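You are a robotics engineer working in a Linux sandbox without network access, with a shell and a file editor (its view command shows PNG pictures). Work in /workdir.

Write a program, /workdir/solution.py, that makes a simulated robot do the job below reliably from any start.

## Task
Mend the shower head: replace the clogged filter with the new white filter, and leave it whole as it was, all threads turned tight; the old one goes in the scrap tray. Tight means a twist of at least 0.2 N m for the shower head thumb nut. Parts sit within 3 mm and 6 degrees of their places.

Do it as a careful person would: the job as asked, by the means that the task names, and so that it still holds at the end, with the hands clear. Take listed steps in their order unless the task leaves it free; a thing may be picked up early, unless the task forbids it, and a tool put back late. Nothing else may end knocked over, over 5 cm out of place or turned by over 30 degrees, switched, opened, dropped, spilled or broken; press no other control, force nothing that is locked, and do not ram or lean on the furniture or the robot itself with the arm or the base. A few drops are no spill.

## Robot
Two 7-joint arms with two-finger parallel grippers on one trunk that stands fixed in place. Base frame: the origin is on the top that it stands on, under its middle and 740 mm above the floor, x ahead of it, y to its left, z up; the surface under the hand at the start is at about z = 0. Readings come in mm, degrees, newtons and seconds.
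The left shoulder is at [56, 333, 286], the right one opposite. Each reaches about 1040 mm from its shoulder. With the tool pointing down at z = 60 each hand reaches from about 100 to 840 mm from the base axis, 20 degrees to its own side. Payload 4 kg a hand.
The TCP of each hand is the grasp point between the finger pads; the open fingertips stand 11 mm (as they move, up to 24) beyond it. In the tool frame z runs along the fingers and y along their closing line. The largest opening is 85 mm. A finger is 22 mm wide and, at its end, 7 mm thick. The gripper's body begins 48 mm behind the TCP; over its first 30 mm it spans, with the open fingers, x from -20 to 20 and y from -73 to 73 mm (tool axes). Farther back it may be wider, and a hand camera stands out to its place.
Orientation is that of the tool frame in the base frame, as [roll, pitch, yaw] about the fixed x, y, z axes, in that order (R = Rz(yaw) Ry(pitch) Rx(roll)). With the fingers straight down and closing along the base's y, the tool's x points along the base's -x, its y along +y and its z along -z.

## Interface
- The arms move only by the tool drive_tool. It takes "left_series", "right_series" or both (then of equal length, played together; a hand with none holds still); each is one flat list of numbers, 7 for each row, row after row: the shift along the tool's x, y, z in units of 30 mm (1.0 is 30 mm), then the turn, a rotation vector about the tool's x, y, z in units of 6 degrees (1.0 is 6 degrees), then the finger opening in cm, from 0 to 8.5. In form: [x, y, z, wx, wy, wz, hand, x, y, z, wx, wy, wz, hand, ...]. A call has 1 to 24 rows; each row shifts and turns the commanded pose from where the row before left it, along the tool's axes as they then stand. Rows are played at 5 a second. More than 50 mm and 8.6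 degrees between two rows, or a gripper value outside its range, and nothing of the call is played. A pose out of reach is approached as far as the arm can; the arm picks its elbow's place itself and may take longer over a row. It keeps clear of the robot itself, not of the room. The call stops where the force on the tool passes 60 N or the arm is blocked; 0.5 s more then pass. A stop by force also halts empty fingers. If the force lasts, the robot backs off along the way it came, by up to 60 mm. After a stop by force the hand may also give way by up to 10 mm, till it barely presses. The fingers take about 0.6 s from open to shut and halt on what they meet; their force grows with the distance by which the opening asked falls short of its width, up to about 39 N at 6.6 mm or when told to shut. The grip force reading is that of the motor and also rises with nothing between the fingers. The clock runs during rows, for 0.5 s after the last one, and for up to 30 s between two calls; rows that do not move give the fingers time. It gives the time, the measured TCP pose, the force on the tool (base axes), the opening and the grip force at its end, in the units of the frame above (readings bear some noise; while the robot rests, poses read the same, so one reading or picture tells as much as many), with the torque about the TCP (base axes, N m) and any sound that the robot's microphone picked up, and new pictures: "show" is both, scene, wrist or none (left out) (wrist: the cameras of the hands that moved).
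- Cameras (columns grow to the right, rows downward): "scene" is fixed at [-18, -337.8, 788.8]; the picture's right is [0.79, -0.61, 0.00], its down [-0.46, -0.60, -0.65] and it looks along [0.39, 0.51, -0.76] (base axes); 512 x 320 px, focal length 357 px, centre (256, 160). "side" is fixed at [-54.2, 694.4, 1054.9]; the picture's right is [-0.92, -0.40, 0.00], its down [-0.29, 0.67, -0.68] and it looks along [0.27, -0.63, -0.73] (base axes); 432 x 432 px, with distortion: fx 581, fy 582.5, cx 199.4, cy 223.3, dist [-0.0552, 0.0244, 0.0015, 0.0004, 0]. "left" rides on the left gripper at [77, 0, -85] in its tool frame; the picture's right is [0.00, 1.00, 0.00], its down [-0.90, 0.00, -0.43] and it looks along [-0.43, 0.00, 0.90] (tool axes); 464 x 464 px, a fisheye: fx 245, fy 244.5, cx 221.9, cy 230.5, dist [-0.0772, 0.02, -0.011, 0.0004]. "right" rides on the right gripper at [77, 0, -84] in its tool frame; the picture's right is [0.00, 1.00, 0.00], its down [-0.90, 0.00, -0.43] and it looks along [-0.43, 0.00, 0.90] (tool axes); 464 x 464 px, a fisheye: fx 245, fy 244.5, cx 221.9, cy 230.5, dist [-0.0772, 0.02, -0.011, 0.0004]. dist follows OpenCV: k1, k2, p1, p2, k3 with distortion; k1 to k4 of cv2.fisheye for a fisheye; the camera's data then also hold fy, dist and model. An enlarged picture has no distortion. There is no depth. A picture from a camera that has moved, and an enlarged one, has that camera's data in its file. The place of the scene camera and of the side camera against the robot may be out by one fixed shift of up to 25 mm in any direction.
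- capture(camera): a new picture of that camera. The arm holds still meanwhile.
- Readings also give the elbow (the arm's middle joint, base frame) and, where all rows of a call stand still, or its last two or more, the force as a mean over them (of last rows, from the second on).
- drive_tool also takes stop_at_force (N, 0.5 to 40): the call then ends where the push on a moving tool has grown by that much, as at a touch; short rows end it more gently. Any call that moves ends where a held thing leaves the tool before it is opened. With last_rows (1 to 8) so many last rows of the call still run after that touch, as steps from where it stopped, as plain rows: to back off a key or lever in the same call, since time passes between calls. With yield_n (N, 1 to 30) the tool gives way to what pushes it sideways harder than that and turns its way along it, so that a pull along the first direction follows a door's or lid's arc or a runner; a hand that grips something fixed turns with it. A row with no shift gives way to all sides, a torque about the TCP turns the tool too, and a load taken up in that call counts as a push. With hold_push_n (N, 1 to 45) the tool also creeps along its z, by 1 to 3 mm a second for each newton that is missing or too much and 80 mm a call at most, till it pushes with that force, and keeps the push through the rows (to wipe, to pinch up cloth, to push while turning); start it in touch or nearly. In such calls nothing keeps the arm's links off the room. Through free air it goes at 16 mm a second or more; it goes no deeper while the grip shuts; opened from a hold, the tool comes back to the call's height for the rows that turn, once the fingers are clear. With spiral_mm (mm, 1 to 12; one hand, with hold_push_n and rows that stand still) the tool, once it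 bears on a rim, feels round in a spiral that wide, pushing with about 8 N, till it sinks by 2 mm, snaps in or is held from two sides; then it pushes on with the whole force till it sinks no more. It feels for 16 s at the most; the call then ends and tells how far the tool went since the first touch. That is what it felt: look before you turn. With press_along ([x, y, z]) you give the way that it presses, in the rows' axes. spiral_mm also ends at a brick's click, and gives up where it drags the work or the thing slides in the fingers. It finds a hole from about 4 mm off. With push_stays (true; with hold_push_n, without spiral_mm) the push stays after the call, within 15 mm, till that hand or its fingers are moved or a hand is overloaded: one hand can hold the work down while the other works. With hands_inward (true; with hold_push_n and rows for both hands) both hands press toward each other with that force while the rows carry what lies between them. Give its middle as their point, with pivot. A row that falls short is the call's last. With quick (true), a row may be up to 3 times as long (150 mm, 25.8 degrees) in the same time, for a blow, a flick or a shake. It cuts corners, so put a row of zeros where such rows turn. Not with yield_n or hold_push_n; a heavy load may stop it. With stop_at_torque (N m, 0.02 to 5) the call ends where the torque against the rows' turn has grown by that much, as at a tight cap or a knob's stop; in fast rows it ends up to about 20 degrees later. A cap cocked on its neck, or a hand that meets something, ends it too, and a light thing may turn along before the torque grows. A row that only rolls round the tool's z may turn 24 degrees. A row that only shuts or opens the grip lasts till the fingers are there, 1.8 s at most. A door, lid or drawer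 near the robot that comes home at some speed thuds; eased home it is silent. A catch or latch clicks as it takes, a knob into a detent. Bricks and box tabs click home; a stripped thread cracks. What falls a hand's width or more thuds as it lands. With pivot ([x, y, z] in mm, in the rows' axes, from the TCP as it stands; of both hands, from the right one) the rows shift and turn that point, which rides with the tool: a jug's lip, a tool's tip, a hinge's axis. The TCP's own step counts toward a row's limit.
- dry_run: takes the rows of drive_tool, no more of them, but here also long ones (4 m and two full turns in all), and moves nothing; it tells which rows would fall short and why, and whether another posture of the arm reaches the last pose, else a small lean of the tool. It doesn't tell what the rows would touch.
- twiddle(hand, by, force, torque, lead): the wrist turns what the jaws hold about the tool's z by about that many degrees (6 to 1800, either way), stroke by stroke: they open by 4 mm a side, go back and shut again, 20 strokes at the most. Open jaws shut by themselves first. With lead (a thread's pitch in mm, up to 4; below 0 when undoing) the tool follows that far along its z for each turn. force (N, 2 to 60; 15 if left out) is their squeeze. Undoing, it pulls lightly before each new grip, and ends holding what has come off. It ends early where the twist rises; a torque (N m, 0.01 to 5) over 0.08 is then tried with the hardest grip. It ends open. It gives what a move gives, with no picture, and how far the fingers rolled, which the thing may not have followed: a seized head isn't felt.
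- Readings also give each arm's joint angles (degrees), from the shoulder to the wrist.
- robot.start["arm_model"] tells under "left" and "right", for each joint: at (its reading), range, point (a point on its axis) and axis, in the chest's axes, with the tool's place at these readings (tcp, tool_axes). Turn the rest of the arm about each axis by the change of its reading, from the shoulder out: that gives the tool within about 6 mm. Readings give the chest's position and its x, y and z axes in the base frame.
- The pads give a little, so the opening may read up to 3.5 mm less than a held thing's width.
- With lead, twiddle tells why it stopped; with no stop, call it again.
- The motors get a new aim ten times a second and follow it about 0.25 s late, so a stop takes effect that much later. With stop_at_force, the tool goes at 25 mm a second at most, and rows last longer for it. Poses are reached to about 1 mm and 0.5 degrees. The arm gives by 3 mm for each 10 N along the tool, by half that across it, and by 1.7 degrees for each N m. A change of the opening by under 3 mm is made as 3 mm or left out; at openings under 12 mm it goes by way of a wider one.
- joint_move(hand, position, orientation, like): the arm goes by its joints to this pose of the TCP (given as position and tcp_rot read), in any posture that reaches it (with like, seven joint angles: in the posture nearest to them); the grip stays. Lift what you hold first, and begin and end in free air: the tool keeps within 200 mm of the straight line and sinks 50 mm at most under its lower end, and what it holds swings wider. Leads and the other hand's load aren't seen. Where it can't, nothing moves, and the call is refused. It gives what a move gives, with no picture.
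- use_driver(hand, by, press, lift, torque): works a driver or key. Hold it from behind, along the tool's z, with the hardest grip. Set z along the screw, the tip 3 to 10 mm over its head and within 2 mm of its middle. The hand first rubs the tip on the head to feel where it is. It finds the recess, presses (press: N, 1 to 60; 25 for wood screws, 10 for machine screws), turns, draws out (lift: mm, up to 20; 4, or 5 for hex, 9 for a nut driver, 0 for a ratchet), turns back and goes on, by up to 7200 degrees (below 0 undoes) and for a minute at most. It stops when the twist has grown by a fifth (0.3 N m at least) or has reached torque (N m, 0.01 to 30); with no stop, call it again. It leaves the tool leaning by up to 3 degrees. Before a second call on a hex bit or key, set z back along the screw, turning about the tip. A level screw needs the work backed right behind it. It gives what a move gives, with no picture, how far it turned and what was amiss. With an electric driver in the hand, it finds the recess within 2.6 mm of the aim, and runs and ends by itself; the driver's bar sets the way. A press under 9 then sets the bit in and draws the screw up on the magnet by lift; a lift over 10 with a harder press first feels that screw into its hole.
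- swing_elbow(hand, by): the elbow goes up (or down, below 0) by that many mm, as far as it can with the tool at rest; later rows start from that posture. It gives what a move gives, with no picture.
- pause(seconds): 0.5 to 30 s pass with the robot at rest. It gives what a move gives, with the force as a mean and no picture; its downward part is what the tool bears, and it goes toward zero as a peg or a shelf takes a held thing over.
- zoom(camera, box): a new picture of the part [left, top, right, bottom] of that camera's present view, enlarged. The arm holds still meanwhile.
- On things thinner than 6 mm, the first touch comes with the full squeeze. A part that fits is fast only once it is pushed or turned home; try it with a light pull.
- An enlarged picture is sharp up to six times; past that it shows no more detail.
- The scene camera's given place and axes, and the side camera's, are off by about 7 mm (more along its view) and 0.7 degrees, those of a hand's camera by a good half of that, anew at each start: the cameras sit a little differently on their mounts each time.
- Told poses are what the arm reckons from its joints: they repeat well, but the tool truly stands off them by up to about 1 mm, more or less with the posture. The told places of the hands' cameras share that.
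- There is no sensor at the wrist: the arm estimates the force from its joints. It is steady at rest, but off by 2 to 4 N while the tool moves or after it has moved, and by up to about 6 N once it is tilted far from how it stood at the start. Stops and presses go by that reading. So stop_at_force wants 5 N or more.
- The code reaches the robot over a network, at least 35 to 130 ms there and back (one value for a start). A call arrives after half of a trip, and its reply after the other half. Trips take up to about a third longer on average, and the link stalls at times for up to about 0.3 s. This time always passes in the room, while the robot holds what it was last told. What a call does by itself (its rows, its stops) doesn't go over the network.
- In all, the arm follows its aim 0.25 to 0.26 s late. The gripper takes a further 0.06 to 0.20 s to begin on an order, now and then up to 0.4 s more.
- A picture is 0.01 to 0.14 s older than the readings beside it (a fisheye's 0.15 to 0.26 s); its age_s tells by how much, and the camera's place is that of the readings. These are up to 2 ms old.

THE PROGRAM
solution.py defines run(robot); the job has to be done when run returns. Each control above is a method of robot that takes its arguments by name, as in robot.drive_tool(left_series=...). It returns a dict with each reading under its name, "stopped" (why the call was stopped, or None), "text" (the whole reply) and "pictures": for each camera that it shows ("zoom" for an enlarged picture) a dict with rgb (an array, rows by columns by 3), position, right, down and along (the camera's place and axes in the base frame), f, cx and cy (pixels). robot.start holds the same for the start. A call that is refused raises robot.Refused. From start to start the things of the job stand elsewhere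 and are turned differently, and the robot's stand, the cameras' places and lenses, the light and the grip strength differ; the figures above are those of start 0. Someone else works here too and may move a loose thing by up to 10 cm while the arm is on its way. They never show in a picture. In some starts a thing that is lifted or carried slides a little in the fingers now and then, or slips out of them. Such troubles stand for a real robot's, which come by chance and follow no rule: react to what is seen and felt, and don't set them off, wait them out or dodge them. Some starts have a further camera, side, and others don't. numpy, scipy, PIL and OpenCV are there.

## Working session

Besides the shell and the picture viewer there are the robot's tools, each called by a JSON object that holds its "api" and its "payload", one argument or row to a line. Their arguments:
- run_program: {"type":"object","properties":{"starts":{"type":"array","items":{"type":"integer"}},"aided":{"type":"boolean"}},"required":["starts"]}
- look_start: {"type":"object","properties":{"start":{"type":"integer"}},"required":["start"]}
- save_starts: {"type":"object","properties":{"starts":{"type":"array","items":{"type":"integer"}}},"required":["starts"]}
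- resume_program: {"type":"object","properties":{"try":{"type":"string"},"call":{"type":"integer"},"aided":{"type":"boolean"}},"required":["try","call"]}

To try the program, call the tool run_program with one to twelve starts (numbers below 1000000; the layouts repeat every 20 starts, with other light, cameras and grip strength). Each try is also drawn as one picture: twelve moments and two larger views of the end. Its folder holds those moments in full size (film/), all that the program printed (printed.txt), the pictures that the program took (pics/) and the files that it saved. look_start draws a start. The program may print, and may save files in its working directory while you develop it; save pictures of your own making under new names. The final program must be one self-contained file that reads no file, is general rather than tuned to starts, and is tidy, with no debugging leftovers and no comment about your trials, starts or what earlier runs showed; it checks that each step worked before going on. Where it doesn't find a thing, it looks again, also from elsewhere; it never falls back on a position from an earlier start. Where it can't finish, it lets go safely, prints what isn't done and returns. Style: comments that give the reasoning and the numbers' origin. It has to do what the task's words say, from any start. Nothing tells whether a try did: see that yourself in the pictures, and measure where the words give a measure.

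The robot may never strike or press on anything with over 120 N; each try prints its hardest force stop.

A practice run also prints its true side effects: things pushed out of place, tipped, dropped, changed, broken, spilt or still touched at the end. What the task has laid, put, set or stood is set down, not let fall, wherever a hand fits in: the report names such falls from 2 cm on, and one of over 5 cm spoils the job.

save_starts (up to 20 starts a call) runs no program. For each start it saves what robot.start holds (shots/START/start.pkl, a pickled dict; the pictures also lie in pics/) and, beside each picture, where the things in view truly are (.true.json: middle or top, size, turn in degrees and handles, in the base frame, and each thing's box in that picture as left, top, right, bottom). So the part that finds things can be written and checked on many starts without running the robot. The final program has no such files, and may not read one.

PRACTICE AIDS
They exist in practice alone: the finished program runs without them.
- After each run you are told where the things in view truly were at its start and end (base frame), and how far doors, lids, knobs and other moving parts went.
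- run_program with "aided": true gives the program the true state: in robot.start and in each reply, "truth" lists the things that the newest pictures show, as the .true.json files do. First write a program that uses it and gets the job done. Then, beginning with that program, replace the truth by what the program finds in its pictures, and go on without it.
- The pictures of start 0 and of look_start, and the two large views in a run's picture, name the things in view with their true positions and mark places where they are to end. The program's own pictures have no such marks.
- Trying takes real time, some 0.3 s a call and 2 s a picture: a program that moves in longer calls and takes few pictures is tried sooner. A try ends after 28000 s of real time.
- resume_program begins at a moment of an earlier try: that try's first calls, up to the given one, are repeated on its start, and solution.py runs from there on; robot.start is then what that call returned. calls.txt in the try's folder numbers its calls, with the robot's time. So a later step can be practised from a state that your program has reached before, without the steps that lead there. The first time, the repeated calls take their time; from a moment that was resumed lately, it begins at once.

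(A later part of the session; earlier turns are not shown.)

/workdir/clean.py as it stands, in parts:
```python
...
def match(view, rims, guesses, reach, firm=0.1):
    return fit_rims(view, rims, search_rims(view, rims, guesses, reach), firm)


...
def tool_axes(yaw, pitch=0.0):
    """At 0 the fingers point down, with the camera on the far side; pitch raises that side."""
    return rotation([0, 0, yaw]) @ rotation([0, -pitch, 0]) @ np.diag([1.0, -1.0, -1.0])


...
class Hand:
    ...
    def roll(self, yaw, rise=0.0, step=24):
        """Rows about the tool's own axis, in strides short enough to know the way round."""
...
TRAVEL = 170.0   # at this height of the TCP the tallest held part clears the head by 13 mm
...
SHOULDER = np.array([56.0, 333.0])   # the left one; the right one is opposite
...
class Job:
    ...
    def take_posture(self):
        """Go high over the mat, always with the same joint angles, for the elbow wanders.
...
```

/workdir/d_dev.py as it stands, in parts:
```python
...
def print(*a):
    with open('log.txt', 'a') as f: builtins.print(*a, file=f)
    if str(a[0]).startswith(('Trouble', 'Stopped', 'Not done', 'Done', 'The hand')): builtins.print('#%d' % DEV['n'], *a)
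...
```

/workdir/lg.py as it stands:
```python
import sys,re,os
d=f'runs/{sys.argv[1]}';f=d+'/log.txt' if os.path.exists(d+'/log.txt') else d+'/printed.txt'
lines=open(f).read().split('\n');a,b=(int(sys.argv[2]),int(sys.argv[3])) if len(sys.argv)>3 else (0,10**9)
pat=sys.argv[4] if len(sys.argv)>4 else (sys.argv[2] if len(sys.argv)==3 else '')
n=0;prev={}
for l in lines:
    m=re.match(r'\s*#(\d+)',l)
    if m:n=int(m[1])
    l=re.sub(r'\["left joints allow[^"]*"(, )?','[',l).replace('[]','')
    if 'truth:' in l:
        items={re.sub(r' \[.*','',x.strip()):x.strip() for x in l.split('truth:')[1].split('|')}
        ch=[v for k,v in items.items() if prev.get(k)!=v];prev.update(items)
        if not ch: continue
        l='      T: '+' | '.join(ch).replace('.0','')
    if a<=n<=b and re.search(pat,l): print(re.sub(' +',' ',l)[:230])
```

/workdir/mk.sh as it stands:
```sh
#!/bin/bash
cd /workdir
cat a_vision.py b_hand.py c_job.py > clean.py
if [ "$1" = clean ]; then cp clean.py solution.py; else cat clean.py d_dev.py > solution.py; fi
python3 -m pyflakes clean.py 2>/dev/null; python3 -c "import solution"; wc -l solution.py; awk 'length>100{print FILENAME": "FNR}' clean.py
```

```bash
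cd /workdir && grep -E '^  #(468|469|471|482) ' runs/019_start36/log.txt; grep -h 'fasten>tighten' runs/019_start*/log.txt runs/013_start*/log.txt | sed -E 's/aim \[[^]]*\]//; s/STOP.*\[.fingers/fingers/' | cut -c1-200; python3 lg.py 019_start36 420 456 | cut -c1-200
```

```text
  #468 t732 fasten>tighten at [329.9, 161.0, 125.2] aim [330.9 160.2 127.4] yaw 113 w 38.1 g 0 F [-0.6, 0.4, 0.4] Mz -0.03 STOP the twist at the wrist rose to the torque asked for ['fingers rolled: 443.0', 'strokes: 6', 'stopped: the twist at the wrist rose to the torque asked for'] 
  #469 t735 bears_twist>take_nut at [329.1, 161.1, 124.8] aim [330.9 160.2 127.4] yaw 63 w 38.1 g 0 F [0.4, 1.2, 1.4] Mz -0.05  ['left hand out of reach, approached as far as the arm can: row 4 (row 4: joint 6, 7 at its end (1 is at the shoulder); short by 1.0 mm and 12.0 degrees)'] 
  #471 t737 tighten>bears_twist at [328.0, 160.8, 125.0] aim [330.9 160.2 127.4] yaw 62 w 26.1 g 39 F [1.5, 0.7, 0.7] Mz -0.02  ['left hand out of reach, approached as far as the arm can: row 1 (row 1: joint 6, 7 at its end (1 is at the shoulder); short by 1.0 mm and 4.0 degrees)'] 
  #482 t752 bring>take_posture at [318.6, 159.0, 194.2] aim [321.2 160.1 330. ] yaw 61 w 39.6 g 0 F [-0.2, 1.0, 0.2] Mz -0.13  ['left hand out of reach, approached as far as the arm can: row 2 (row 2: joint 6, 7 at its end (1 is at the shoulder); short by 27.0 mm and 0.0 degrees)'] q [  -6   81 -128  119   62  117  175]
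  #440 t684 fasten>tighten at [329.3, 161.0, 126.0]  yaw 141 w 39.3 g 0 F [-0.7, 0.9, 0.8] Mz 0.00 fingers rolled: 277.0', 'strokes: 3', 'stopped: the twist at the wrist rose to the torque asked for']
  #426 t638 fasten>tighten at [329.1, 160.7, 127.4]  yaw 167 w 40.5 g 0 F [0.2, 0.2, -0.9] Mz -0.01 fingers rolled: 264.0', 'strokes: 3', 'stopped: the twist at the wrist rose to the torque asked for'
  #420 t652 fasten>tighten at [281.3, 109.3, 127.4]  yaw -42 w 40.1 g 0 F [-1.2, 0.0, -0.4] Mz -0.08 fingers rolled: 298.0', 'strokes: 4', 'stopped: the twist at the wrist rose to the torque asked for
  #416 t635 fasten>tighten at [330.7, 109.9, 126.5]  yaw 168 w 38.0 g 0 F [-1.1, -2.1, 0.5] Mz -0.07 fingers rolled: 253.0', 'strokes: 3', 'stopped: the twist at the wrist rose to the torque asked for
  #468 t732 fasten>tighten at [329.9, 161.0, 125.2]  yaw 113 w 38.1 g 0 F [-0.6, 0.4, 0.4] Mz -0.03 fingers rolled: 443.0', 'strokes: 6', 'stopped: the twist at the wrist rose to the torque asked for'
  #586 t1000 fasten>tighten at [330.2, 161.4, 125.2]  yaw -150 w 39.6 g 0 F [0.9, 0.5, 0.3] Mz -0.20  ['fingers rolled: 720.0', 'strokes: 5'] 
  #637 t1077 fasten>tighten at [331.7, 159.2, 126.9]  yaw 8 w 38.1 g 0 F [1.6, -1.4, 0.8] Mz -0.07 fingers rolled: 11.0', 'strokes: 2', 'stopped: the twist at the wrist rose to the torque asked for'] 
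  #443 t684 fasten>tighten at [329.8, 161.0, 125.2]  yaw -89 w 37.6 g 0 F [1.4, -0.2, -1.2] Mz 0.01 fingers rolled: 346.0', 'strokes: 4', 'stopped: the twist at the wrist rose to the torque asked for'
  #555 t1018 fasten>tighten at [280.8, 110.9, 125.3]  yaw -115 w 38.2 g 0 F [-1.8, -1.5, -0.3] Mz -0.12 fingers rolled: 497.0', 'strokes: 5', 'stopped: the twist at the wrist rose to the torque asked 
  #513 t842 fasten>tighten at [329.7, 261.0, 125.2]  yaw -119 w 40.4 g 0 F [1.9, 0.6, -0.4] Mz 0.04 fingers rolled: 380.0', 'strokes: 4', 'stopped: the twist at the wrist rose to the torque asked for'
  #407 t609 fasten>tighten at [329.5, 110.1, 125.6]  yaw 159 w 37.7 g 0 F [0.9, 1.1, 1.4] Mz 0.12 fingers rolled: 277.0', 'strokes: 3', 'stopped: the twist at the wrist rose to the torque asked for'] 
  #423 t670 fasten>tighten at [330.5, 210.8, 125.3]  yaw -115 w 37.6 g 0 F [0.2, -1.6, -1.1] Mz 0.06 fingers rolled: 539.0', 'strokes: 5', 'stopped: the twist at the wrist rose to the torque asked for
  #604 t1035 fasten>tighten at [329.6, 109.8, 127.6]  yaw 1 w 38.1 g 0 F [-0.4, 0.6, 0.0] Mz -0.06 fingers rolled: 21.0', 'strokes: 2', 'stopped: the twist at the wrist rose to the torque asked for'] 
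  #418 t632 fasten>tighten at [330.5, 108.5, 126.4]  yaw 144 w 40.0 g 0 F [-3.1, 0.1, 0.7] Mz -0.01 fingers rolled: 281.0', 'strokes: 3', 'stopped: the twist at the wrist rose to the torque asked for'
  #462 t716 fasten>tighten at [330.4, 210.9, 125.2]  yaw -108 w 38.7 g 0 F [-0.9, 1.3, -0.8] Mz -0.08 fingers rolled: 314.0', 'strokes: 4', 'stopped: the twist at the wrist rose to the torque asked fo
  #422 t630 fasten>tighten at [329.7, 110.2, 126.6]  yaw 158 w 39.1 g 0 F [-0.9, 1.6, 0.9] Mz -0.12 fingers rolled: 277.0', 'strokes: 3', 'stopped: the twist at the wrist rose to the torque asked for'
  #415 t651 fasten>tighten at [330.0, 160.6, 125.0]  yaw 142 w 39.6 g 0 F [0.5, -0.3, 1.0] Mz 0.00 STOP the twist at the wrist rose to the torque asked for ['head pan, tilt: [-1.1, 61.2]', 'fingers ro
  #430 t660 fasten>tighten at [329.9, 160.3, 125.5]  yaw 168 w 38.1 g 0 F [-0.6, -0.1, 0.5] Mz 0.09 fingers rolled: 253.0', 'strokes: 3', 'stopped: the twist at the wrist rose to the torque asked for'
  #417 t678 fasten>tighten at [281.2, 159.4, 126.6]  yaw -46 w 40.0 g 0 F [0.5, 0.1, 1.1] Mz 0.18 fingers rolled: 275.0', 'strokes: 5', 'stopped: the twist at the wrist rose to the torque asked for'] 
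  #418 t632 fasten>tighten at [330.0, 159.8, 126.8]  yaw 144 w 38.0 g 0 F [0.5, 0.6, 0.1] Mz -0.15 fingers rolled: 277.0', 'strokes: 3', 'stopped: the twist at the wrist rose to the torque asked for']
  #423 t612 fasten>tighten at [330.3, 160.0, 124.9]  yaw 147 w 39.9 g 0 F [-0.5, 0.2, -0.1] Mz -0.22 fingers rolled: 281.0', 'strokes: 3', 'stopped: the twist at the wrist rose to the torque asked for
  #410 t676 fasten>tighten at [280.9, 110.2, 125.4]  yaw -96 w 40.1 g 0 F [-0.3, 2.7, 0.0] Mz 0.21 fingers rolled: 530.0', 'strokes: 5', 'stopped: the twist at the wrist rose to the torque asked for']
  #422 t644 fasten>tighten at [330.1, 210.3, 125.2]  yaw -78 w 40.0 g 0 F [-0.3, 0.0, -1.1] Mz -0.04 fingers rolled: 524.0', 'strokes: 5', 'stopped: the twist at the wrist rose to the torque asked for
  #416 t646 fasten>tighten at [330.6, 110.5, 126.5]  yaw -114 w 38.1 g 0 F [0.7, 0.7, -0.1] Mz -0.12 fingers rolled: 493.0', 'strokes: 5', 'stopped: the twist at the wrist rose to the torque asked for
 #420 t606 fetch>shut_on at [436.2, 194.0, 36.6] aim [436.3 194.15 36.55] yaw 0 w 25.2 g 40 F [-0.9, 0.3, 1.1] Mz -0.03 
 #421 t607 bring>fetch at [436.5, 194.6, 51.7] aim [436.3 194.1 51.7] yaw 0 w 25.2 g 40 F [0.7, 0.1, -0.6] Mz -0.12 
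 T: thumb nut [435, 195] z[24, 38] tilt0
 fit[105] thumb nut [435.96 195.05 37.84 0.01 0.35] sup 0.82 lead 66
 #423 t610 find_tip>travel at [295.5, 159.5, 169.4] aim [295.9 160.2 170. ] yaw 0 w 25.2 g 40 F [-0.5, -0.1, -0.8] Mz -0.06 q [ 75 11 46 127 -11 46 -22]
 T: thumb nut [295, 160] z[142, 156] tilt0
 fit[106] tip [331.3 159.74 112. -0. -0. ] sup 0.92 lead 41
 fit[107] thumb nut [295.23 160.3 155.5 -0.09 -0.05] sup 0.82 lead 66
 #426 t612 bring_over>settle at [331.6, 159.2, 170.1] aim [331.8 159.3 169.7] yaw 0 w 25.2 g 40 F [0.2, 0.4, -0.9] Mz -0.13 
 #427 t614 fasten>enter at [331.7, 159.3, 145.6] aim [331.7 159.2 145.9] yaw 0 w 25.2 g 40 F [0.7, 0.4, 0.0] Mz -0.02 
 #428 t614 enter>press at [331.9, 159.1, 144.8] aim [331.7 159.2 144.8] yaw 0 w 25.2 g 40 F [0.0, 0.9, 0.4] Mz 0.01 
 T: thumb nut [331, 160] z[117, 131] tilt0
 fit[108] thumb nut [331.76 159.93 131.11 -0.19 0.06] sup 0.82 lead 66
 #430 t616 bring_over>settle at [331.9, 159.1, 144.9] aim [331.3 159.1 144.8] yaw 0 w 25.2 g 40 F [0.0, 0.8, 0.3] Mz 0.01 
 #431 t617 bring_over>settle at [331.0, 158.9, 144.6] aim [331.2 159. 144.8] yaw 0 w 25.2 g 39 F [0.3, 0.4, 1.1] Mz -0.01 
 #432 t618 bring_over>settle at [331.0, 158.9, 144.6] aim [331.6 159. 144.9] yaw 0 w 25.2 g 40 F [0.2, 0.5, 1.1] Mz -0.01 
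 #433 t619 enter>press at [332.1, 159.3, 143.3] aim [331.3 159. 142.8] yaw 0 w 25.2 g 40 F [0.9, 1.3, 0.7] Mz 0.05 
 #434 t620 enter>press at [331.7, 159.2, 141.4] aim [331.3 159. 140.8] yaw 0 w 25.2 g 40 F [1.0, 0.0, 0.3] Mz 0.11 
 #435 t621 enter>press at [331.6, 159.4, 139.3] aim [331.3 159. 138.8] yaw 0 w 24.9 g 39 F [0.5, 0.3, 0.1] Mz 0.09 
 #436 t622 enter>press at [331.8, 159.4, 137.0] aim [331.3 159. 136.8] yaw 0 w 24.9 g 40 F [-0.6, 0.8, -0.3] Mz 0.00 
 #437 t623 enter>press at [331.1, 158.8, 136.0] aim [331.3 159. 134.8] yaw 0 w 24.9 g 40 F [-1.9, 1.3, 2.3] Mz -0.01 
 #438 t624 enter>press at [331.2, 158.7, 136.0] aim [331.3 159. 132.8] yaw 0 w 24.9 g 40 F [-2.4, 2.0, 7.8] Mz -0.02 
 #439 t626 bring>fasten at [331.4, 159.1, 134.1] aim [331.3 159. 132.8] yaw 90 w 26.1 g 40 F [-0.7, 0.4, 3.2] Mz -0.08 
 #440 t629 bring>fasten at [332.0, 160.0, 131.6] aim [331.3 159. 131.4] yaw -150 w 25.2 g 39 F [-2.3, 2.8, 0.3] Mz -0.02 
 T: white filter [332, 159] z[61, 74] tilt2 | flow limiter [333, 160] z[73, 85] tilt2 | swirl wheel [333, 159] z[84, 96] tilt2 | spray face [332, 159] z[60, 103] tilt2 | thumb nut [334, 159] z[107, 12
 fit[109] thumb nut [335.08 160.87 120.36 0.03 1.97] sup 0.79 lead 60
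 #442 t634 fasten>take_nut at [331.3, 160.0, 132.7] aim [330.9 160.2 132.3] yaw 90 w 35.7 g 0 F [0.4, -0.3, 0.0] Mz -0.11 
 #443 t635 take_nut>shut_on at [331.3, 160.0, 132.8] aim [330.9 160.2 132.3] yaw 90 w 26.4 g 40 F [0.3, -0.4, 0.5] Mz -0.10 
 #444 t639 bring>fasten at [332.2, 161.2, 131.2] aim [330.9 160.2 130.9] yaw -150 w 26.4 g 40 F [-2.3, 2.2, -0.3] Mz -0.14 
 T: white filter [332, 160] z[61, 75] tilt3 | flow limiter [332, 161] z[73, 86] tilt3 | swirl wheel [333, 160] z[84, 97] tilt3 | spray face [332, 160] z[60, 103] tilt3 | thumb nut [334, 161] z[107, 12
 fit[110] thumb nut [335.7 162.5 120.25 -0.7 2.67] sup 0.88 lead 78
 #446 t643 fasten>take_nut at [331.4, 160.0, 132.3] aim [330.9 160.2 132.2] yaw 90 w 36.0 g 0 F [-0.3, 0.9, 1.0] Mz -0.04 
 #447 t644 take_nut>shut_on at [331.4, 160.0, 132.4] aim [330.9 160.2 132.2] yaw 90 w 26.7 g 40 F [-0.5, 0.7, 1.2] Mz -0.04 
 #448 t648 bring>fasten at [331.9, 160.7, 130.3] aim [330.9 160.2 130.8] yaw -150 w 26.7 g 40 F [-0.6, 3.1, 0.2] Mz -0.06 
 T: white filter [332, 160] z[60, 75] tilt2 | flow limiter [332, 160] z[73, 85] tilt2 | swirl wheel [332, 160] z[84, 97] tilt2 | spray face [332, 160] z[60, 103] tilt2 | thumb nut [334, 160] z[106, 12
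 fit[111] thumb nut [335.53 162.17 118.89 -0.71 2.37] sup 0.89 lead 80
 #450 t652 fasten>take_nut at [331.5, 159.5, 131.4] aim [330.9 160.2 130.8] yaw 90 w 36.3 g 0 F [-0.6, 1.3, -1.1] Mz -0.08 
 #451 t653 take_nut>shut_on at [331.5, 159.5, 131.5] aim [330.9 160.2 130.8] yaw 90 w 25.2 g 38 F [-0.9, 1.2, -0.7] Mz -0.08 
 #452 t657 bring>fasten at [330.9, 159.9, 129.4] aim [330.9 160.2 129.4] yaw -150 w 24.9 g 38 F [0.1, 2.4, -0.3] Mz -0.05 
 T: white filter [332, 159] z[61, 74] tilt2 | swirl wheel [333, 159] z[84, 96] tilt2 | spray face [332, 159] z[61, 102] tilt2 | thumb nut [333, 160] z[105, 120] tilt2 | body [331, 159] z[9, 113] tilt2
 fit[112] thumb nut [334.44 161.24 118.09 -0.2 2.01] sup 0.80 lead 62
 #454 t662 fasten>take_nut at [331.3, 159.9, 130.6] aim [330.9 160.2 130. ] yaw 90 w 35.7 g 0 F [-1.6, -0.2, 1.0] Mz -0.04 
 #455 t664 take_nut>shut_on at [331.3, 159.9, 130.6] aim [330.9 160.2 130. ] yaw 90 w 26.7 g 40 F [-1.5, 0.0, 1.2] Mz -0.05 
 #456 t668 bring>fasten at [331.9, 161.5, 129.1] aim [330.9 160.2 128.6] yaw -150 w 26.4 g 40 F [-2.3, 2.1, 1.0] Mz 0.00 
 T: white filter [332, 160] z[61, 75] tilt3 | flow limiter [333, 161] z[73, 86] tilt3 | swirl wheel [334, 161] z[84, 97] tilt3 | spray face [333, 160] z[61, 104] tilt3 | thumb nut [334, 161] z[105, 12
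 fit[113] thumb nut [335.64 162.93 117.95 -0.75 2.57] sup 0.88 lead 78
```

```bash
cd /workdir && cat > e_dry.py <<'E'
def body(job):
    import copy
    hand = job.hand
    job.take_posture()
    def dry(xy, yaw, pitch, z):
        h = copy.copy(hand)
        rows = h.roll(yaw, step=60) + h.rows(np.r_[xy, TRAVEL], tool_axes(yaw, pitch), 8)
        n = len(rows)
        if z < TRAVEL: rows += h.rows(np.r_[xy, z], tool_axes(yaw, pitch), 4)
        rep = job.robot._r.dry_run(left_series=[float(v) for r in rows for v in r])
        return n, rep['text'].replace('\n', ' ')[:260]
    for d in (110, 140, 170, 200, 230):
        for b in (-50, 0, 40):
            xy = SHOULDER + d * np.array([np.cos(np.radians(b)), np.sin(np.radians(b))])
            for dy, pitch, z in ((-90, 0, 170), (-45, 0, 170), (0, 0, 170), (45, 0, 170), (90, 0, 170), (-180, 0, 170), (0, 0, 35), (0, -30, 35), (45, -30, 35), (-45, -30, 35), (-180, 30, 35)):
                print(d, b, dy, pitch, z, *dry(xy, b + dy, pitch, z))
E
python3 mkres.py 019_start43 306 e_dry.py
```

```text
1258 solution.py
```

{"api": "resume_program", "payload": {
  "try": "019_start43",
  "call": 306,
  "aided": true
}}

```text
start 43: the program ran to its end; ended at 483 s after 169 calls; force stops 0; side effects: none; picture: runs/020_start43/film.png
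truly, at the start (base frame, mm): white filter middle [347.0, -28.0, 15.0], turned 96.0 degrees; spray face middle [330.0, 160.0, 81.0], turned -90.0 degrees; shower head thumb nut middle [330.0, 160.0, 108.0], turned -90.0 degrees; scrap tray top [310.0, -120.0, 13.0], turned -90.0 degrees; scrap tray middle [310.0, -120.0, 20.0], turned -90.0 degrees; shower head body middle [330.0, 160.0, 61.0], turned -90.0 degrees; shower head parts board middle [360.0, 160.0, 13.0], turned -90.0 degrees; shower head leaflet middle [637.0, 160.0, 133.0], turned -90.0 degrees
truly, at the end (base frame, mm): white filter middle [347.0, -28.0, 15.0], turned 96.0 degrees; flow limiter middle [272.0, 267.0, 15.0], turned -14.0 degrees; swirl wheel middle [446.0, 186.0, 15.0], turned -88.0 degrees; spray face middle [447.0, 315.0, 29.0], turned -88.0 degrees; shower head thumb nut middle [395.0, 255.0, 16.0], turned -92.0 degrees; clogged filter middle [330.0, 160.0, 67.0], turned -89.0 degrees; scrap tray top [310.0, -120.0, 13.0], turned -90.0 degrees; shower head body middle [330.0, 160.0, 61.0], turned -89.0 degrees; shower head parts board middle [360.0, 160.0, 13.0], turned -90.0 degrees; scrap tray middle [310.0, -120.0, 20.0], turned -90.0 degrees; shower head leaflet middle [637.0, 160.0, 133.0], turned -90.0 degrees
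```

```bash
cd /workdir && grep -E '^[0-9]{3} ' runs/020_start43/log.txt | cut -c1-260 | head -8; python3 - <<'E'
import re,collections
rows=collections.OrderedDict()
for l in open('/workdir/runs/020_start43/log.txt'):
    m=re.match(r'(\d{3}) (-?\d+) (-?\d+) (-?\d+) (\d+) (\d+) (.*)',l)
    if not m: continue
    t=m[7]
    ok='ok' if 'short' not in t and 'fall' not in t or 'no row' in t.lower() or 'all rows' in t.lower() else re.sub(r'.*?\((row.*?)\).*',r'\1',t)[:40]
    rows.setdefault((m[1],m[2]),[]).append((m[3],m[4],m[5],m[6],ok))
for k,v in rows.items():
    print(k,[x for x in v if x[-1]!='ok'])
E
```

```text
110 -50 -90 0 170 11 left hand would fall short: row 11 (row 11: joint 4 at its end (1 is at the shoulder); short by 27.0 mm and 0.0 degrees; no clear posture reaches the last pose from here; it does with the tool turned by [11.0, 10.0, 0.0] degrees about the 
110 -50 -45 0 170 10 left hand would fall short: row 10 (row 10: joint 4 at its end (1 is at the shoulder); short by 22.0 mm and 0.0 degrees; no clear posture reaches the last pose from here; it does with the tool turned by [1.0, 15.0, 0.0] degrees about the b
110 -50 0 0 170 9 left hand would fall short: row 9 (row 9: joint 4 at its end (1 is at the shoulder); short by 23.0 mm and 0.0 degrees; no clear posture reaches the last pose from here; it does with the tool turned by [1.0, 15.0, 0.0] degrees about the base a
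110 -50 45 0 170 9 left hand would fall short: row 9 (row 9: joint 4 at its end (1 is at the shoulder); short by 23.0 mm and 0.0 degrees; no clear posture reaches the last pose from here; it does with the tool turned by [15.0, -1.0, 0.0] degrees about the base
110 -50 90 0 170 9 left hand would fall short: row 9 (row 9: joint 4 at its end (1 is at the shoulder); short by 24.0 mm and 0.0 degrees; no clear posture reaches the last pose from here; it does with the tool turned by [11.0, 10.0, 0.0] degrees about the base
110 -50 -180 0 170 12 left hand would fall short: row 11, 12 (row 11: the arm would meet the robot's body; short by 32.0 mm and 0.0 degrees; no clear posture reaches the last pose from here; it does with the tool turned by [3.0, 30.0, 0.0] degrees about the ba
110 -50 0 0 35 9 left hand would fall short: row 9, 10, 11, 12, 13 (row 9: joint 4 at its end (1 is at the shoulder); short by 23.0 mm and 0.0 degrees; no clear posture reaches the last pose from here; it does with the tool turned by [3.0, 30.0, 0.0] degrees a
110 -50 0 -30 35 9 every row is in reach
('110', '-50') [('-90', '0', '170', '11', 'row 11: joint 4 at its end (1 is at the '), ('-45', '0', '170', '10', 'row 10: joint 4 at its end (1 is at the '), ('0', '0', '170', '9', 'row 9: joint 4 at its end (1 is at the s'), ('45', '0', '170', '9', 'row 9: joint 4 at its end (1 is at the s'), ('90', '0', '170', '9', 'row 9: joint 4 at its end (1 is at the s'), ('-180', '0', '170', '12', "row 11: the arm would meet the robot's b"), ('0', '0', '35', '9', 'row 9: joint 4 at its end (1 is at the s')]
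('110', '0') [('-90', '0', '170', '10', 'row 10: joint 4 at its end (1 is at the '), ('-45', '0', '170', '9', 'row 9: joint 4 at its end (1 is at the s'), ('0', '0', '170', '9', 'row 9: joint 4 at its end (1 is at the s'), ('45', '0', '170', '9', 'row 9: joint 4 at its end (1 is at the s'), ('90', '0', '170', '10', 'row 10: joint 4 at its end (1 is at the '), ('-180', '0', '170', '11', "row 10: the arm would meet the robot's b"), ('0', '0', '35', '9', 'row 9: joint 4 at its end (1 is at the s')]
('110', '40') [('-90', '0', '170', '9', "row 8: the arm would meet the robot's bo"), ('-45', '0', '170', '9', 'row 8: joint 4 at its end (1 is at the s'), ('0', '0', '170', '9', 'row 8: joint 4 at its end (1 is at the s'), ('45', '0', '170', '10', "row 9: the arm would meet the robot's bo"), ('90', '0', '170', '11', "row 10: the arm would meet the robot's b"), ('-180', '0', '170', '11', "row 10: the arm would meet the robot's b"), ('0', '0', '35', '9', 'row 8: joint 4 at its end (1 is at the s')]
('140', '-50') [('-180', '0', '170', '12', "row 12: the arm would meet the robot's b"), ('0', '0', '35', '9', 'row 9: joint 4 at its end (1 is at the s')]
('140', '0') [('-180', '0', '170', '11', "row 11: the arm would meet the robot's b"), ('0', '0', '35', '9', 'row 9: joint 4 at its end (1 is at the s')]
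('140', '40') [('-180', '0', '170', '11', "row 10: the arm would meet the robot's b"), ('0', '0', '35', '9', 'row 10: joint 4 at its end (1 is at the ')]
('170', '-50') [('0', '0', '35', '9', 'row 10: joint 4 at its end (1 is at the ')]
('170', '0') [('0', '0', '35', '9', 'row 10: joint 4 at its end (1 is at the ')]
('170', '40') [('0', '0', '35', '9', 'row 10: joint 4 at its end (1 is at the ')]
('200', '-50') [('0', '0', '35', '9', 'row 11: joint 4 at its end (1 is at the ')]
('200', '0') [('0', '0', '35', '9', 'row 12: joint 4 at its end (1 is at the ')]
('200', '40') [('0', '0', '35', '9', 'row 12: joint 4 at its end (1 is at the ')]
('230', '-50') []
('230', '0') []
('230', '40') []
```

```bash
cd /workdir && for d in runs/019_start* runs/013_start*; do grep -m2 'take_posture' $d/log.txt | tail -1 | sed -E 's/.* at (\[[^]]*\]).* q /\1 /'; done; python3 - <<'E'
import re,glob,numpy as np
v=[]
for f in glob.glob('/workdir/runs/019_*/log.txt')+glob.glob('/workdir/runs/018_*/log.txt'):
    for l in open(f):
        m=re.search(r'yaw (-?\d+) .* q \[(.*?)\]',l)
        if m:
            q=[int(x) for x in m[2].split()];v.append((int(m[1]),q[6],(int(m[1])+q[6]+180)%360-180))
v=np.array(v);print(len(v),np.percentile(v[:,2],[0,1,10,50,90,99,100]))
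E
grep -h 'out of reach' runs/019_*/log.txt | cut -c1-330
```

```text
[330.0, 94.9, 330.1] [ 25   8 -19  94   2  78 -44]
[325.2, 100.7, 329.5] [ 57   6  19  96  -2  78 -38]
[280.2, 55.1, 329.5] [-71 -34 -80  94 -33  92  -8]
[325.0, 44.7, 329.9] [ 58  11  14  90  -3  79 -44]
[324.9, 94.9, 329.9] [ 58   6  18  96  -2  78 -39]
[329.8, 100.2, 330.1] [ 28   7 -14  95   2  78 -42]
[280.0, 50.2, 329.8] [ 61   6  11  96  -1  78 -50]
[334.8, 195.0, 329.6] [ 17   0  -9 102   0  78 -26]
[324.9, 49.4, 330.0] [ 57  11  12  91  -2  79 -44]
[329.9, 149.5, 330.3] [ 31   3  -3 100   0  78 -34]
[329.9, 45.1, 329.9] [ 40  12  -8  89   2  80 -48]
[334.7, 95.4, 329.8] [ 26   8 -16  94   2  78 -43]
[329.8, 40.1, 329.8] [ 59  12  15  89  -3  79 -44]
[325.1, 150.3, 329.8] [-30   9 -73  99   9  78 -44]
[325.0, 50.3, 329.9] [ 58  10  14  91  -2  79 -43]
[335.0, 100.2, 330.3] [ 52   7  14  95  -2  78 -38]
[324.4, 99.9, 330.1] [ 30   6 -12  96   1  78 -42]
[274.8, 94.8, 330.1] [-68 -34 -72  99 -32  92  -2]
[325.3, 94.8, 329.9] [ 52   6  12  96  -1  78 -40]
[329.3, 100.3, 329.3] [ 58   6  20  96  -2  78 -38]
[330.1, 95.1, 330.1] [ 24   8 -19  94   2  78 -44]
[280.1, 50.2, 330.2] [-71 -35 -80  94 -34  93  -8]
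[330.2, 145.1, 330.2] [ 22   3 -13  99   1  78 -35]
[329.7, 49.8, 329.9] [ 27  13 -24  89   5  80 -52]
1175 [-124.   -98.   -52.   -31.    18.    53.3   74. ]
  #469 t735 bears_twist>take_nut at [329.1, 161.1, 124.8] aim [330.9 160.2 127.4] yaw 63 w 38.1 g 0 F [0.4, 1.2, 1.4] Mz -0.05  ['left hand out of reach, approached as far as the arm can: row 4 (row 4: joint 6, 7 at its end (1 is at the shoulder); short by 1.0 mm and 12.0 degrees)'] 
  #471 t737 tighten>bears_twist at [328.0, 160.8, 125.0] aim [330.9 160.2 127.4] yaw 62 w 26.1 g 39 F [1.5, 0.7, 0.7] Mz -0.02  ['left hand out of reach, approached as far as the arm can: row 1 (row 1: joint 6, 7 at its end (1 is at the shoulder); short by 1.0 mm and 4.0 degrees)'] 
  #482 t752 bring>take_posture at [318.6, 159.0, 194.2] aim [321.2 160.1 330. ] yaw 61 w 39.6 g 0 F [-0.2, 1.0, 0.2] Mz -0.13  ['left hand out of reach, approached as far as the arm can: row 2 (row 2: joint 6, 7 at its end (1 is at the shoulder); short by 27.0 mm and 0.0 degrees)'] q [  -6   81 -128  119   62  117  175]
```

```bash
cd /workdir && python3 lg.py 019_start42 90 185 | grep -v settle | cut -c1-200; python3 lg.py 019_start42 550 633 | grep -E 'tighten>take|fasten>|fit|take_nut' | cut -c1-200
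```

```text
 #90 t152 draw_off>unscrew at [329.9, 109.4, 135.4] aim [329.5 109.5 135.2] yaw 90 w 26.4 g 48 F [-0.7, -0.1, -1.8] Mz 0.04 
 #91 t156 unscrew>take_nut at [329.7, 109.2, 135.6] aim [329.7 109.2 135.1] yaw -150 w 36.0 g 0 F [-0.8, 1.4, -1.4] Mz -0.01 
 #92 t158 take_nut>shut_on at [329.7, 109.2, 135.7] aim [329.7 109.2 135.1] yaw -150 w 26.9 g 48 F [-0.8, 1.5, -1.3] Mz 0.01 
 #93 t161 draw_off>unscrew at [329.5, 108.3, 135.5] aim [329.7 109.2 135.9] yaw 90 w 26.9 g 48 F [-0.8, 1.8, -0.7] Mz 0.01 
 T: spray face [330, 109] z[61, 102] tilt1 | thumb nut [330, 108] z[108, 123] tilt1 | body [330, 109] z[9, 113] tilt1
 fit[26] thumb nut [329.51 107.63 123.47 0.75 -0.46] sup 0.93 lead 88
 #95 t163 draw_off>unscrew at [329.7, 108.6, 143.2] aim [329.7 109.2 143.9] yaw 90 w 26.9 g 48 F [-0.8, 0.8, -2.3] Mz 0.04 
 T: swirl wheel [330, 110] z[84, 95] tilt0 | spray face [330, 110] z[61, 101] tilt0 | thumb nut [330, 108] z[116, 131] tilt1 | body [330, 110] z[9, 112] tilt0
 jets 101.5 (14)
 #97 t164 fetch>draw_off at [329.3, 108.8, 146.5] aim [329.7 108.9 146. ] yaw 90 w 26.9 g 48 F [-0.7, 0.4, -2.6] Mz -0.02 
 T: thumb nut [330, 109] z[119, 134] tilt1
 fit[28] thumb nut [329.49 107.89 134.22 0.69 -0.2 ] sup 0.89 lead 80
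 #99 t167 set_down>travel at [381.2, 215.6, 169.9] aim [380.9 215.2 170. ] yaw 0 w 26.9 g 48 F [-0.1, 0.1, 0.6] Mz -0.04 q [ 50 17 38 119 -13 49 -4]
 #100 t168 park>set_down at [380.4, 215.5, 146.5] aim [381. 215.4 45.3] yaw 0 w 13.9 g 0 F [0.1, 0.9, 0.1] Mz 0.04 STOP stopped in row 1 (left hand): the held thing left the tool; the commanded pose i
Trouble with the thumb nut: stopped in row 1 (left hand): the held thing left the tool; the commanded pose is now the measured one
 #101 t170 let_go>release at [380.4, 215.6, 146.6] aim [380.4 215.5 146.5] yaw 0 w 39.3 g 0 F [0.1, 0.8, 0.1] Mz 0.05 
 #102 t171 let_go>release at [379.7, 215.8, 169.9] aim [380.4 215.5 170. ] yaw 0 w 39.3 g 0 F [0.2, 1.1, -0.8] Mz -0.04 
 #103 t173 bring>take_posture at [379.6, 215.5, 330.6] aim [380. 215.6 330. ] yaw 0 w 39.3 g 0 F [-0.2, 0.5, -1.8] Mz -0.09 q [ 53 4 37 99 -2 78 -16]
 #104 t175 bring>take_posture at [330.2, 45.1, 330.3] aim [380. 215.6 330. ] yaw 0 w 39.3 g 0 F [-0.5, 2.0, -0.1] Mz -0.02 q [ 39 12 -9 89 2 80 -48]
 #105 t177 locate_fallen>travel at [329.2, 109.3, 168.9] aim [329.7 109.2 170. ] yaw 0 w 39.3 g 0 F [-1.6, 0.6, -0.2] Mz 0.01 q [ 34 16 -7 116 2 48 -42]
 T: thumb nut [380, 216] z[9, 23] tilt0
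 fit[29] thumb nut [331.94 112. 125.9 2.92 0.68] sup 0.18 lead -66
 #107 t180 surveys>take_posture at [329.1, 108.9, 330.6] aim [329.4 109.2 330. ] yaw 0 w 39.3 g 0 F [-0.9, 1.0, 0.3] Mz -0.12 q [ 33 6 -7 96 1 78 -40]
 #108 t181 surveys>take_posture at [330.0, 44.5, 329.8] aim [329.4 109.2 330. ] yaw 0 w 39.3 g 0 F [-1.2, 2.4, -0.3] Mz -0.03 q [ 38 12 -10 89 2 79 -49]
 #109 t182 surveys>travel at [330.1, 45.0, 330.0] aim [330. 45. 330.] yaw 0 w 39.3 g 0 F [-1.1, 2.3, -0.3] Mz 0.00 q [ 38 12 -10 89 2 79 -49]
 #111 t185 examine>travel at [379.2, 218.7, 170.4] aim [379.5 218. 170. ] yaw 15 w 39.3 g 0 F [-1.3, 0.4, -1.0] Mz 0.11 q [ 26 15 9 118 -3 47 -30]
 #114 t188 examine>travel at [379.5, 218.2, 170.4] aim [379.5 218. 170. ] yaw 105 w 39.3 g 0 F [-1.7, 0.7, -1.0] Mz 0.06 q [ 74 30 78 119 -35 59 -83]
 REST[34] thumb nut [379.56 216.1 17.68] up [0. 0. 1.] sup 0.88
 #117 t194 locate>travel at [379.8, 216.0, 170.2] aim [379.6 216.1 170. ] yaw 0 w 39.3 g 0 F [-1.1, 0.5, -0.6] Mz 0.02 q [ 14 15 -7 117 3 48 -23]
 fit[35] thumb nut [380.37 215.35 24.63 -0.06 0.13] sup 0.88 lead 78
 #119 t195 bring>fetch at [379.7, 216.0, 170.1] aim [379.7 216.05 170.1 ] yaw 0 w 45.2 g 0 F [-1.2, 0.6, -0.6] Mz 0.01 
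 #120 t200 bring>fetch at [379.8, 215.2, 66.0] aim [380.4 215.3 66.6] yaw 0 w 45.2 g 0 F [-0.2, 0.4, -0.2] Mz 0.14 
 fit[36] thumb nut [379.46 215.32 23.76 0.45 0.13] sup 0.95 lead 92
 #122 t202 bring>fetch at [380.0, 215.1, 36.6] aim [379.5 215.3 36.6] yaw 0 w 45.2 g 0 F [-0.3, 0.3, 0.8] Mz 0.00 
 #126 t206 fetch>shut_on at [379.8, 215.1, 36.5] aim [379.75 215.15 36.6 ] yaw -0 w 26.9 g 48 F [-0.3, 0.2, -0.1] Mz -0.06 
 #127 t208 bring>fetch at [379.1, 215.3, 52.0] aim [379.8 215.2 51.6] yaw -0 w 26.9 g 48 F [-0.8, 0.9, -0.9] Mz -0.07 
 T: thumb nut [380, 215] z[25, 39] tilt1
 fit[37] thumb nut [379.1 214.25 39.3 1.01 0.38] sup 0.85 lead 72
 #129 t210 set_down>travel at [430.0, 156.5, 170.2] aim [430. 156.1 170. ] yaw -0 w 26.9 g 48 F [-1.4, 1.4, -1.1] Mz -0.13 q [ 20 23 -7 106 3 52 -28]
 #130 t216 park>set_down at [429.8, 156.6, 45.5] aim [430. 156.3 45.7] yaw -0 w 26.9 g 47 F [-1.9, 1.8, -0.4] Mz 0.09 
 #131 t217 set_down>press at [429.9, 156.5, 42.5] aim [429.9 156.4 42.6] yaw 0 w 26.9 g 48 F [-2.0, 0.8, 0.3] Mz -0.06 
 #132 t218 set_down>press at [429.9, 156.4, 39.6] aim [429.9 156.4 39.6] yaw 0 w 26.9 g 48 F [-2.0, 1.6, 0.4] Mz -0.02 
 #133 t219 set_down>press at [430.0, 156.3, 36.3] aim [429.9 156.4 36.6] yaw 0 w 26.9 g 48 F [-2.0, 1.6, 0.1] Mz 0.01 
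 #134 t220 set_down>press at [430.1, 156.2, 36.3] aim [429.9 156.4 33.7] yaw 0 w 26.9 g 48 F [-2.7, 2.1, 4.9] Mz 0.01 
 #135 t221 set_down>release at [430.0, 156.2, 36.2] aim [429.9 156.4 33.7] yaw 0 w 38.8 g 0 F [-1.9, 1.4, 0.7] Mz -0.01 
 #136 t224 set_down>release at [430.0, 156.1, 170.9] aim [429.9 156.4 170. ] yaw 0 w 38.8 g 0 F [-1.4, 0.1, -0.6] Mz -0.05 
 #137 t224 locate>travel at [430.5, 154.7, 169.5] aim [430.2 155.1 170. ] yaw 0 w 38.8 g 0 F [-0.8, 0.4, -0.1] Mz -0.08 q [ 20 23 -6 105 3 52 -28]
 T: thumb nut [430, 156] z[9, 23] tilt0
 fit[38] thumb nut [430.72 155.7 24.47 -0.16 0.47] sup 0.89 lead 80
===== take off the spray face call 138
 #139 t226 locate>travel at [329.2, 109.3, 169.8] aim [329.7 109.2 170. ] yaw -0 w 38.8 g 0 F [-0.5, 1.2, -0.8] Mz -0.01 q [ 32 16 -9 116 3 48 -42]
 fit[39] spray face [330.22 109.59 101.68 0.19 -0.77] sup 0.82 lead 107
 #141 t228 bring>fetch at [329.5, 109.4, 169.7] aim [329.45 109.25 169.9 ] yaw -0 w 74.8 g 0 F [-0.5, 1.2, -0.8] Mz -0.02 
 #142 t230 bring>fetch at [330.0, 109.2, 143.2] aim [330.2 109.6 142.9] yaw -0 w 74.8 g 0 F [-0.5, 0.3, 0.5] Mz 0.02 
 fit[40] spray face [329.63 109.19 101.26 0.08 -0.09] sup 0.84 lead 113
 #144 t232 bring>fetch at [330.1, 109.1, 102.5] aim [329.6 109.2 102.9] yaw -0 w 74.8 g 0 F [-0.3, 1.1, 0.2] Mz -0.11 
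 #148 t236 fetch>shut_on at [329.5, 108.9, 102.6] aim [329.6 108.95 102.75] yaw -0 w 55.3 g 47 F [-0.4, 2.0, -0.9] Mz -0.14 
 #149 t239 fetch>draw_off at [329.5, 109.0, 161.1] aim [329.6 109. 161.6] yaw -0 w 54.7 g 48 F [-0.7, 1.3, -0.9] Mz -0.10 
 T: spray face [330, 110] z[104, 147] tilt2 | clogged filter [330, 110] z[61, 73] tilt0
 fit[41] spray face [333.94 108.31 151.81 2.17 3.41] sup 0.33 lead -57
Trouble with the spray face: it has shifted in the fingers
 #151 t241 set_down>travel at [410.8, 285.8, 169.0] aim [410. 285. 170.] yaw -0 w 54.7 g 48 F [-0.7, -0.9, -0.9] Mz -0.09 q [ 6 17 -2 115 1 48 -8]
 #152 t246 let_go>set_down at [410.8, 285.6, 65.0] aim [410.4 285.4 60.6] yaw -0 w 54.4 g 48 F [-3.1, 2.4, 11.9] Mz -0.06 
 #153 t249 set_down>travel at [399.5, 364.4, 167.6] aim [400. 365. 170.] yaw 0 w 54.4 g 48 F [0.2, -0.2, -1.6] Mz -0.11 q [ -5 15 1 118 0 47 6]
 #154 t254 let_go>set_down at [400.2, 365.2, 64.5] aim [399.8 364.7 60.6] yaw -0 w 54.4 g 48 F [-3.0, 2.5, 12.3] Mz 0.01 
 #155 t255 set_down>press at [400.2, 365.2, 64.1] aim [400. 365. 59.6] yaw -0 w 54.4 g 48 F [-4.3, 1.7, 17.8] Mz 0.03 
 #156 t259 set_down>travel at [430.3, 53.8, 166.7] aim [430. 55. 170.] yaw -0 w 54.4 g 47 F [-1.2, 0.5, -0.1] Mz -0.01 q [ 33 29 -5 96 3 56 -39]
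 #157 t264 let_go>set_down at [430.2, 54.7, 64.0] aim [430.2 54.4 60.6] yaw 0 w 54.4 g 48 F [-1.9, 1.4, 12.0] Mz -0.12 
 #158 t265 set_down>press at [430.4, 54.6, 63.8] aim [430.2 54.6 59.3] yaw 0 w 54.4 g 48 F [-2.9, 4.5, 17.0] Mz -0.02 
 #159 t266 let_go>release at [430.2, 54.8, 63.8] aim [430.2 54.6 59.3] yaw 0 w 68.3 g 0 F [0.1, 0.8, 2.6] Mz -0.04 
 #160 t268 let_go>release at [430.2, 54.0, 166.8] aim [430.2 54.6 170. ] yaw 0 w 68.3 g 0 F [-1.4, 0.6, -1.3] Mz -0.16 
 #161 t270 bring>take_posture at [430.5, 54.9, 328.8] aim [430.2 54.3 330. ] yaw -0 w 68.3 g 0 F [0.0, -0.1, -1.5] Mz 0.03 q [ 33 21 -5 76 2 83 -38]
 #162 t272 bring>take_posture at [329.7, 44.6, 330.5] aim [430.2 54.3 330. ] yaw -0 w 68.3 g 0 F [0.0, 1.0, 0.3] Mz -0.03 q [ 40 12 -8 89 2 79 -48]
 #163 t275 examine>travel at [430.3, 55.1, 168.9] aim [430.4 54.6 170. ] yaw -74 w 68.3 g 0 F [-0.5, 1.2, 1.4] Mz -0.02 q [ 4 40 -53 94 35 64 6]
 T: spray face [431, 55] z[9, 49] tilt0
 #166 t286 examine>travel at [430.5, 54.8, 169.6] aim [430.4 54.6 170. ] yaw 17 w 68.3 g 0 F [-1.2, 0.7, 0.2] Mz -0.04 q [ 48 29 17 96 -10 56 -44]
 REST[45] spray face [430.35 54.11 29.46] up [ 0. -0. 1.] sup 0.80
 #169 t297 locate>travel at [431.2, 54.0, 170.2] aim [430.4 54.1 170. ] yaw 0 w 68.3 g 0 F [-0.7, 1.3, -0.7] Mz -0.22 q [ 38 29 3 95 -2 56 -35]
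 fit[46] spray face [430.46 53.9 49.24 0.08 -0.04] sup 0.90 lead 133
 #171 t298 bring>fetch at [431.2, 54.0, 170.0] aim [430.8 54.05 170.1 ] yaw 0 w 74.5 g 0 F [-0.7, 1.3, -0.6] Mz -0.24 
 #172 t302 bring>fetch at [430.2, 54.3, 90.8] aim [430.5 53.9 91.2] yaw 0 w 74.5 g 0 F [-1.2, 0.9, 0.4] Mz 0.03 
 fit[47] spray face [430.11 54. 49.39 0.13 -0.08] sup 0.98 lead 157
 #174 t305 bring>fetch at [430.0, 54.7, 51.4] aim [430.1 54. 51.2] yaw -0 w 74.5 g 0 F [0.0, 0.6, 0.2] Mz 0.01 
 #178 t309 fetch>shut_on at [430.0, 54.7, 51.0] aim [430.15 54.45 51.05] yaw 0 w 54.4 g 47 F [-0.2, -1.1, -0.1] Mz -0.04 
 #179 t310 bring>fetch at [430.4, 54.1, 66.1] aim [430.2 54.4 66.2] yaw 0 w 54.4 g 48 F [-1.1, -0.9, -1.2] Mz -0.05 
 T: spray face [431, 54] z[24, 64] tilt0
 fit[48] spray face [430.27 53.14 64.77 0.26 -0.06] sup 0.82 lead 105
 #181 t314 set_down>travel at [469.7, 395.6, 170.1] aim [470.1 396. 170. ] yaw 0 w 54.4 g 48 F [-0.1, 0.1, -1.8] Mz 0.02 q [ -4 23 8 105 -4 52 13]
 #182 t320 park>set_down at [469.7, 395.6, 60.0] aim [469.9 395.8 60.3] yaw 0 w 54.4 g 48 F [-0.8, 1.7, 0.3] Mz 0.13 
 #183 t321 set_down>press at [469.7, 395.4, 57.5] aim [469.8 395.7 57.2] yaw 0 w 54.4 g 48 F [-0.3, 2.0, -0.5] Mz 0.10 
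 #184 t322 set_down>press at [469.5, 395.6, 54.3] aim [469.8 395.7 54.2] yaw 0 w 54.4 g 48 F [-0.8, 1.5, -0.5] Mz 0.00 
 #185 t323 set_down>press at [469.8, 395.8, 51.2] aim [469.8 395.7 51.2] yaw 0 w 54.4 g 47 F [0.2, 1.0, -0.7] Mz -0.06 
 #555 t926 fasten>enter at [329.1, 109.8, 144.8] aim [329.4 110. 145.1] yaw 0 w 26.9 g 48 F [0.7, 1.5, 0.7] Mz -0.04 
 fit[133] thumb nut [328.95 109.25 130.95 -0.86 -0.45] sup 0.93 lead 88
 fit[134] thumb nut [328.97 108.68 122.5 -0.43 -0.45] sup 0.85 lead 72
 #570 t946 fasten>take_nut at [329.8, 109.8, 134.8] aim [329.7 109.2 134.4] yaw 90 w 36.0 g 0 F [0.0, -0.4, -0.9] Mz 0.01 
 #571 t948 take_nut>shut_on at [329.8, 109.8, 134.9] aim [329.7 109.2 134.4] yaw 90 w 26.9 g 47 F [0.1, -0.5, -0.5] Mz -0.02 
 fit[135] thumb nut [329.9 108.33 121.41 -0.06 0.55] sup 0.88 lead 78
 #574 t955 fasten>take_nut at [329.8, 109.4, 132.9] aim [329.7 109.2 133.3] yaw 90 w 36.4 g 0 F [-0.8, 0.0, -0.8] Mz -0.07 
 #575 t957 take_nut>shut_on at [329.8, 109.4, 132.9] aim [329.7 109.2 133.3] yaw 90 w 24.8 g 46 F [-0.9, -0.2, -0.6] Mz -0.06 
 fit[136] thumb nut [329.55 108.53 120.71 -0.13 0.14] sup 0.81 lead 64
 #578 t964 fasten>take_nut at [330.0, 109.3, 132.7] aim [329.7 109.2 132.6] yaw 90 w 36.0 g 0 F [0.0, 0.0, -0.4] Mz -0.08 
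 #579 t966 take_nut>shut_on at [330.0, 109.3, 132.8] aim [329.7 109.2 132.6] yaw 90 w 26.9 g 48 F [-0.1, 0.0, -0.2] Mz -0.07 
 fit[137] thumb nut [329.5 108.17 119.76 -0.25 -0.09] sup 0.85 lead 72
 #582 t974 fasten>take_nut at [329.6, 109.2, 131.8] aim [329.7 109.2 131.7] yaw 90 w 36.4 g 0 F [0.5, -0.5, 0.2] Mz -0.09 
 #583 t975 take_nut>shut_on at [329.7, 109.2, 131.9] aim [329.7 109.2 131.7] yaw 90 w 26.9 g 47 F [0.7, -0.6, 0.4] Mz -0.10 
 fit[138] thumb nut [330.02 108.31 119.3 -0.25 0.46] sup 0.89 lead 80
 #586 t982 fasten>take_nut at [329.7, 109.3, 131.0] aim [329.7 109.2 131.2] yaw 90 w 36.4 g 0 F [-0.4, -0.4, -0.2] Mz 0.01 
 #587 t984 take_nut>shut_on at [329.6, 109.3, 131.1] aim [329.7 109.2 131.2] yaw 90 w 25.2 g 48 F [-0.5, -0.6, 0.0] Mz 0.00 
 fit[139] thumb nut [329.83 108.52 118.31 -0.29 0.27] sup 0.80 lead 62
 #590 t992 fasten>take_nut at [329.4, 108.8, 130.4] aim [329.7 109.2 130.3] yaw 90 w 36.0 g 0 F [-0.1, 0.6, -1.0] Mz -0.18 
 #591 t993 take_nut>shut_on at [329.5, 108.8, 130.5] aim [329.7 109.2 130.3] yaw 90 w 26.9 g 48 F [0.1, 0.4, -0.6] Mz -0.16 
 fit[140] thumb nut [329.09 108.14 117.44 0.03 -0.13] sup 0.87 lead 76
 #594 t1002 fasten>take_nut at [329.3, 109.5, 129.3] aim [329.7 109.2 129.4] yaw 90 w 36.0 g 0 F [-0.1, 0.1, -0.6] Mz -0.11 
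 #595 t1004 take_nut>shut_on at [329.3, 109.5, 129.5] aim [329.7 109.2 129.4] yaw 90 w 26.9 g 47 F [-0.1, 0.0, -0.1] Mz -0.11 
 fit[141] thumb nut [329.13 108.23 117.11 -0.12 0.04] sup 0.89 lead 80
 #598 t1013 fasten>take_nut at [329.8, 109.0, 129.9] aim [329.7 109.2 129.1] yaw 90 w 35.5 g 0 F [-0.7, 0.3, -0.5] Mz -0.10 
 #599 t1014 take_nut>shut_on at [329.5, 109.3, 129.5] aim [329.7 109.2 129.1] yaw 90 w 24.8 g 48 F [0.3, 0.1, 0.2] Mz -0.10 
 fit[142] thumb nut [330.21 108.46 116.19 0.07 0.69] sup 0.83 lead 68
 #602 t1022 tighten>take_nut at [329.5, 109.6, 127.8] aim [329.7 109.2 127.4] yaw 30 w 36.0 g 0 F [-0.7, 1.0, -0.2] Mz -0.06 
 #603 t1023 take_nut>shut_on at [329.5, 109.6, 127.9] aim [329.7 109.2 127.4] yaw 30 w 24.8 g 47 F [-0.9, 0.8, 0.0] Mz -0.04 
 #604 t1035 fasten>tighten at [329.6, 109.8, 127.6] aim [329.7 109.2 127.4] yaw 1 w 38.1 g 0 F [-0.4, 0.6, 0.0] Mz -0.06 STOP the twist at the wrist rose to the torque asked for ['fingers rolled: 21.0
 #605 t1037 bears_twist>take_nut at [329.8, 109.3, 127.4] aim [329.7 109.2 127.4] yaw 30 w 34.9 g 0 F [0.1, 0.4, 0.0] Mz 0.01 
 #606 t1038 take_nut>shut_on at [329.8, 109.3, 127.5] aim [329.7 109.2 127.4] yaw 30 w 26.9 g 48 F [0.1, 0.4, 0.3] Mz 0.03 
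 fit[143] thumb nut [329.94 109.12 115.39 0.14 0. ] sup 0.93 lead 88
 fit[145] filter [ 311.66 -170.56 25.09 0.04 0. ] sup 0.99 lead 297
```

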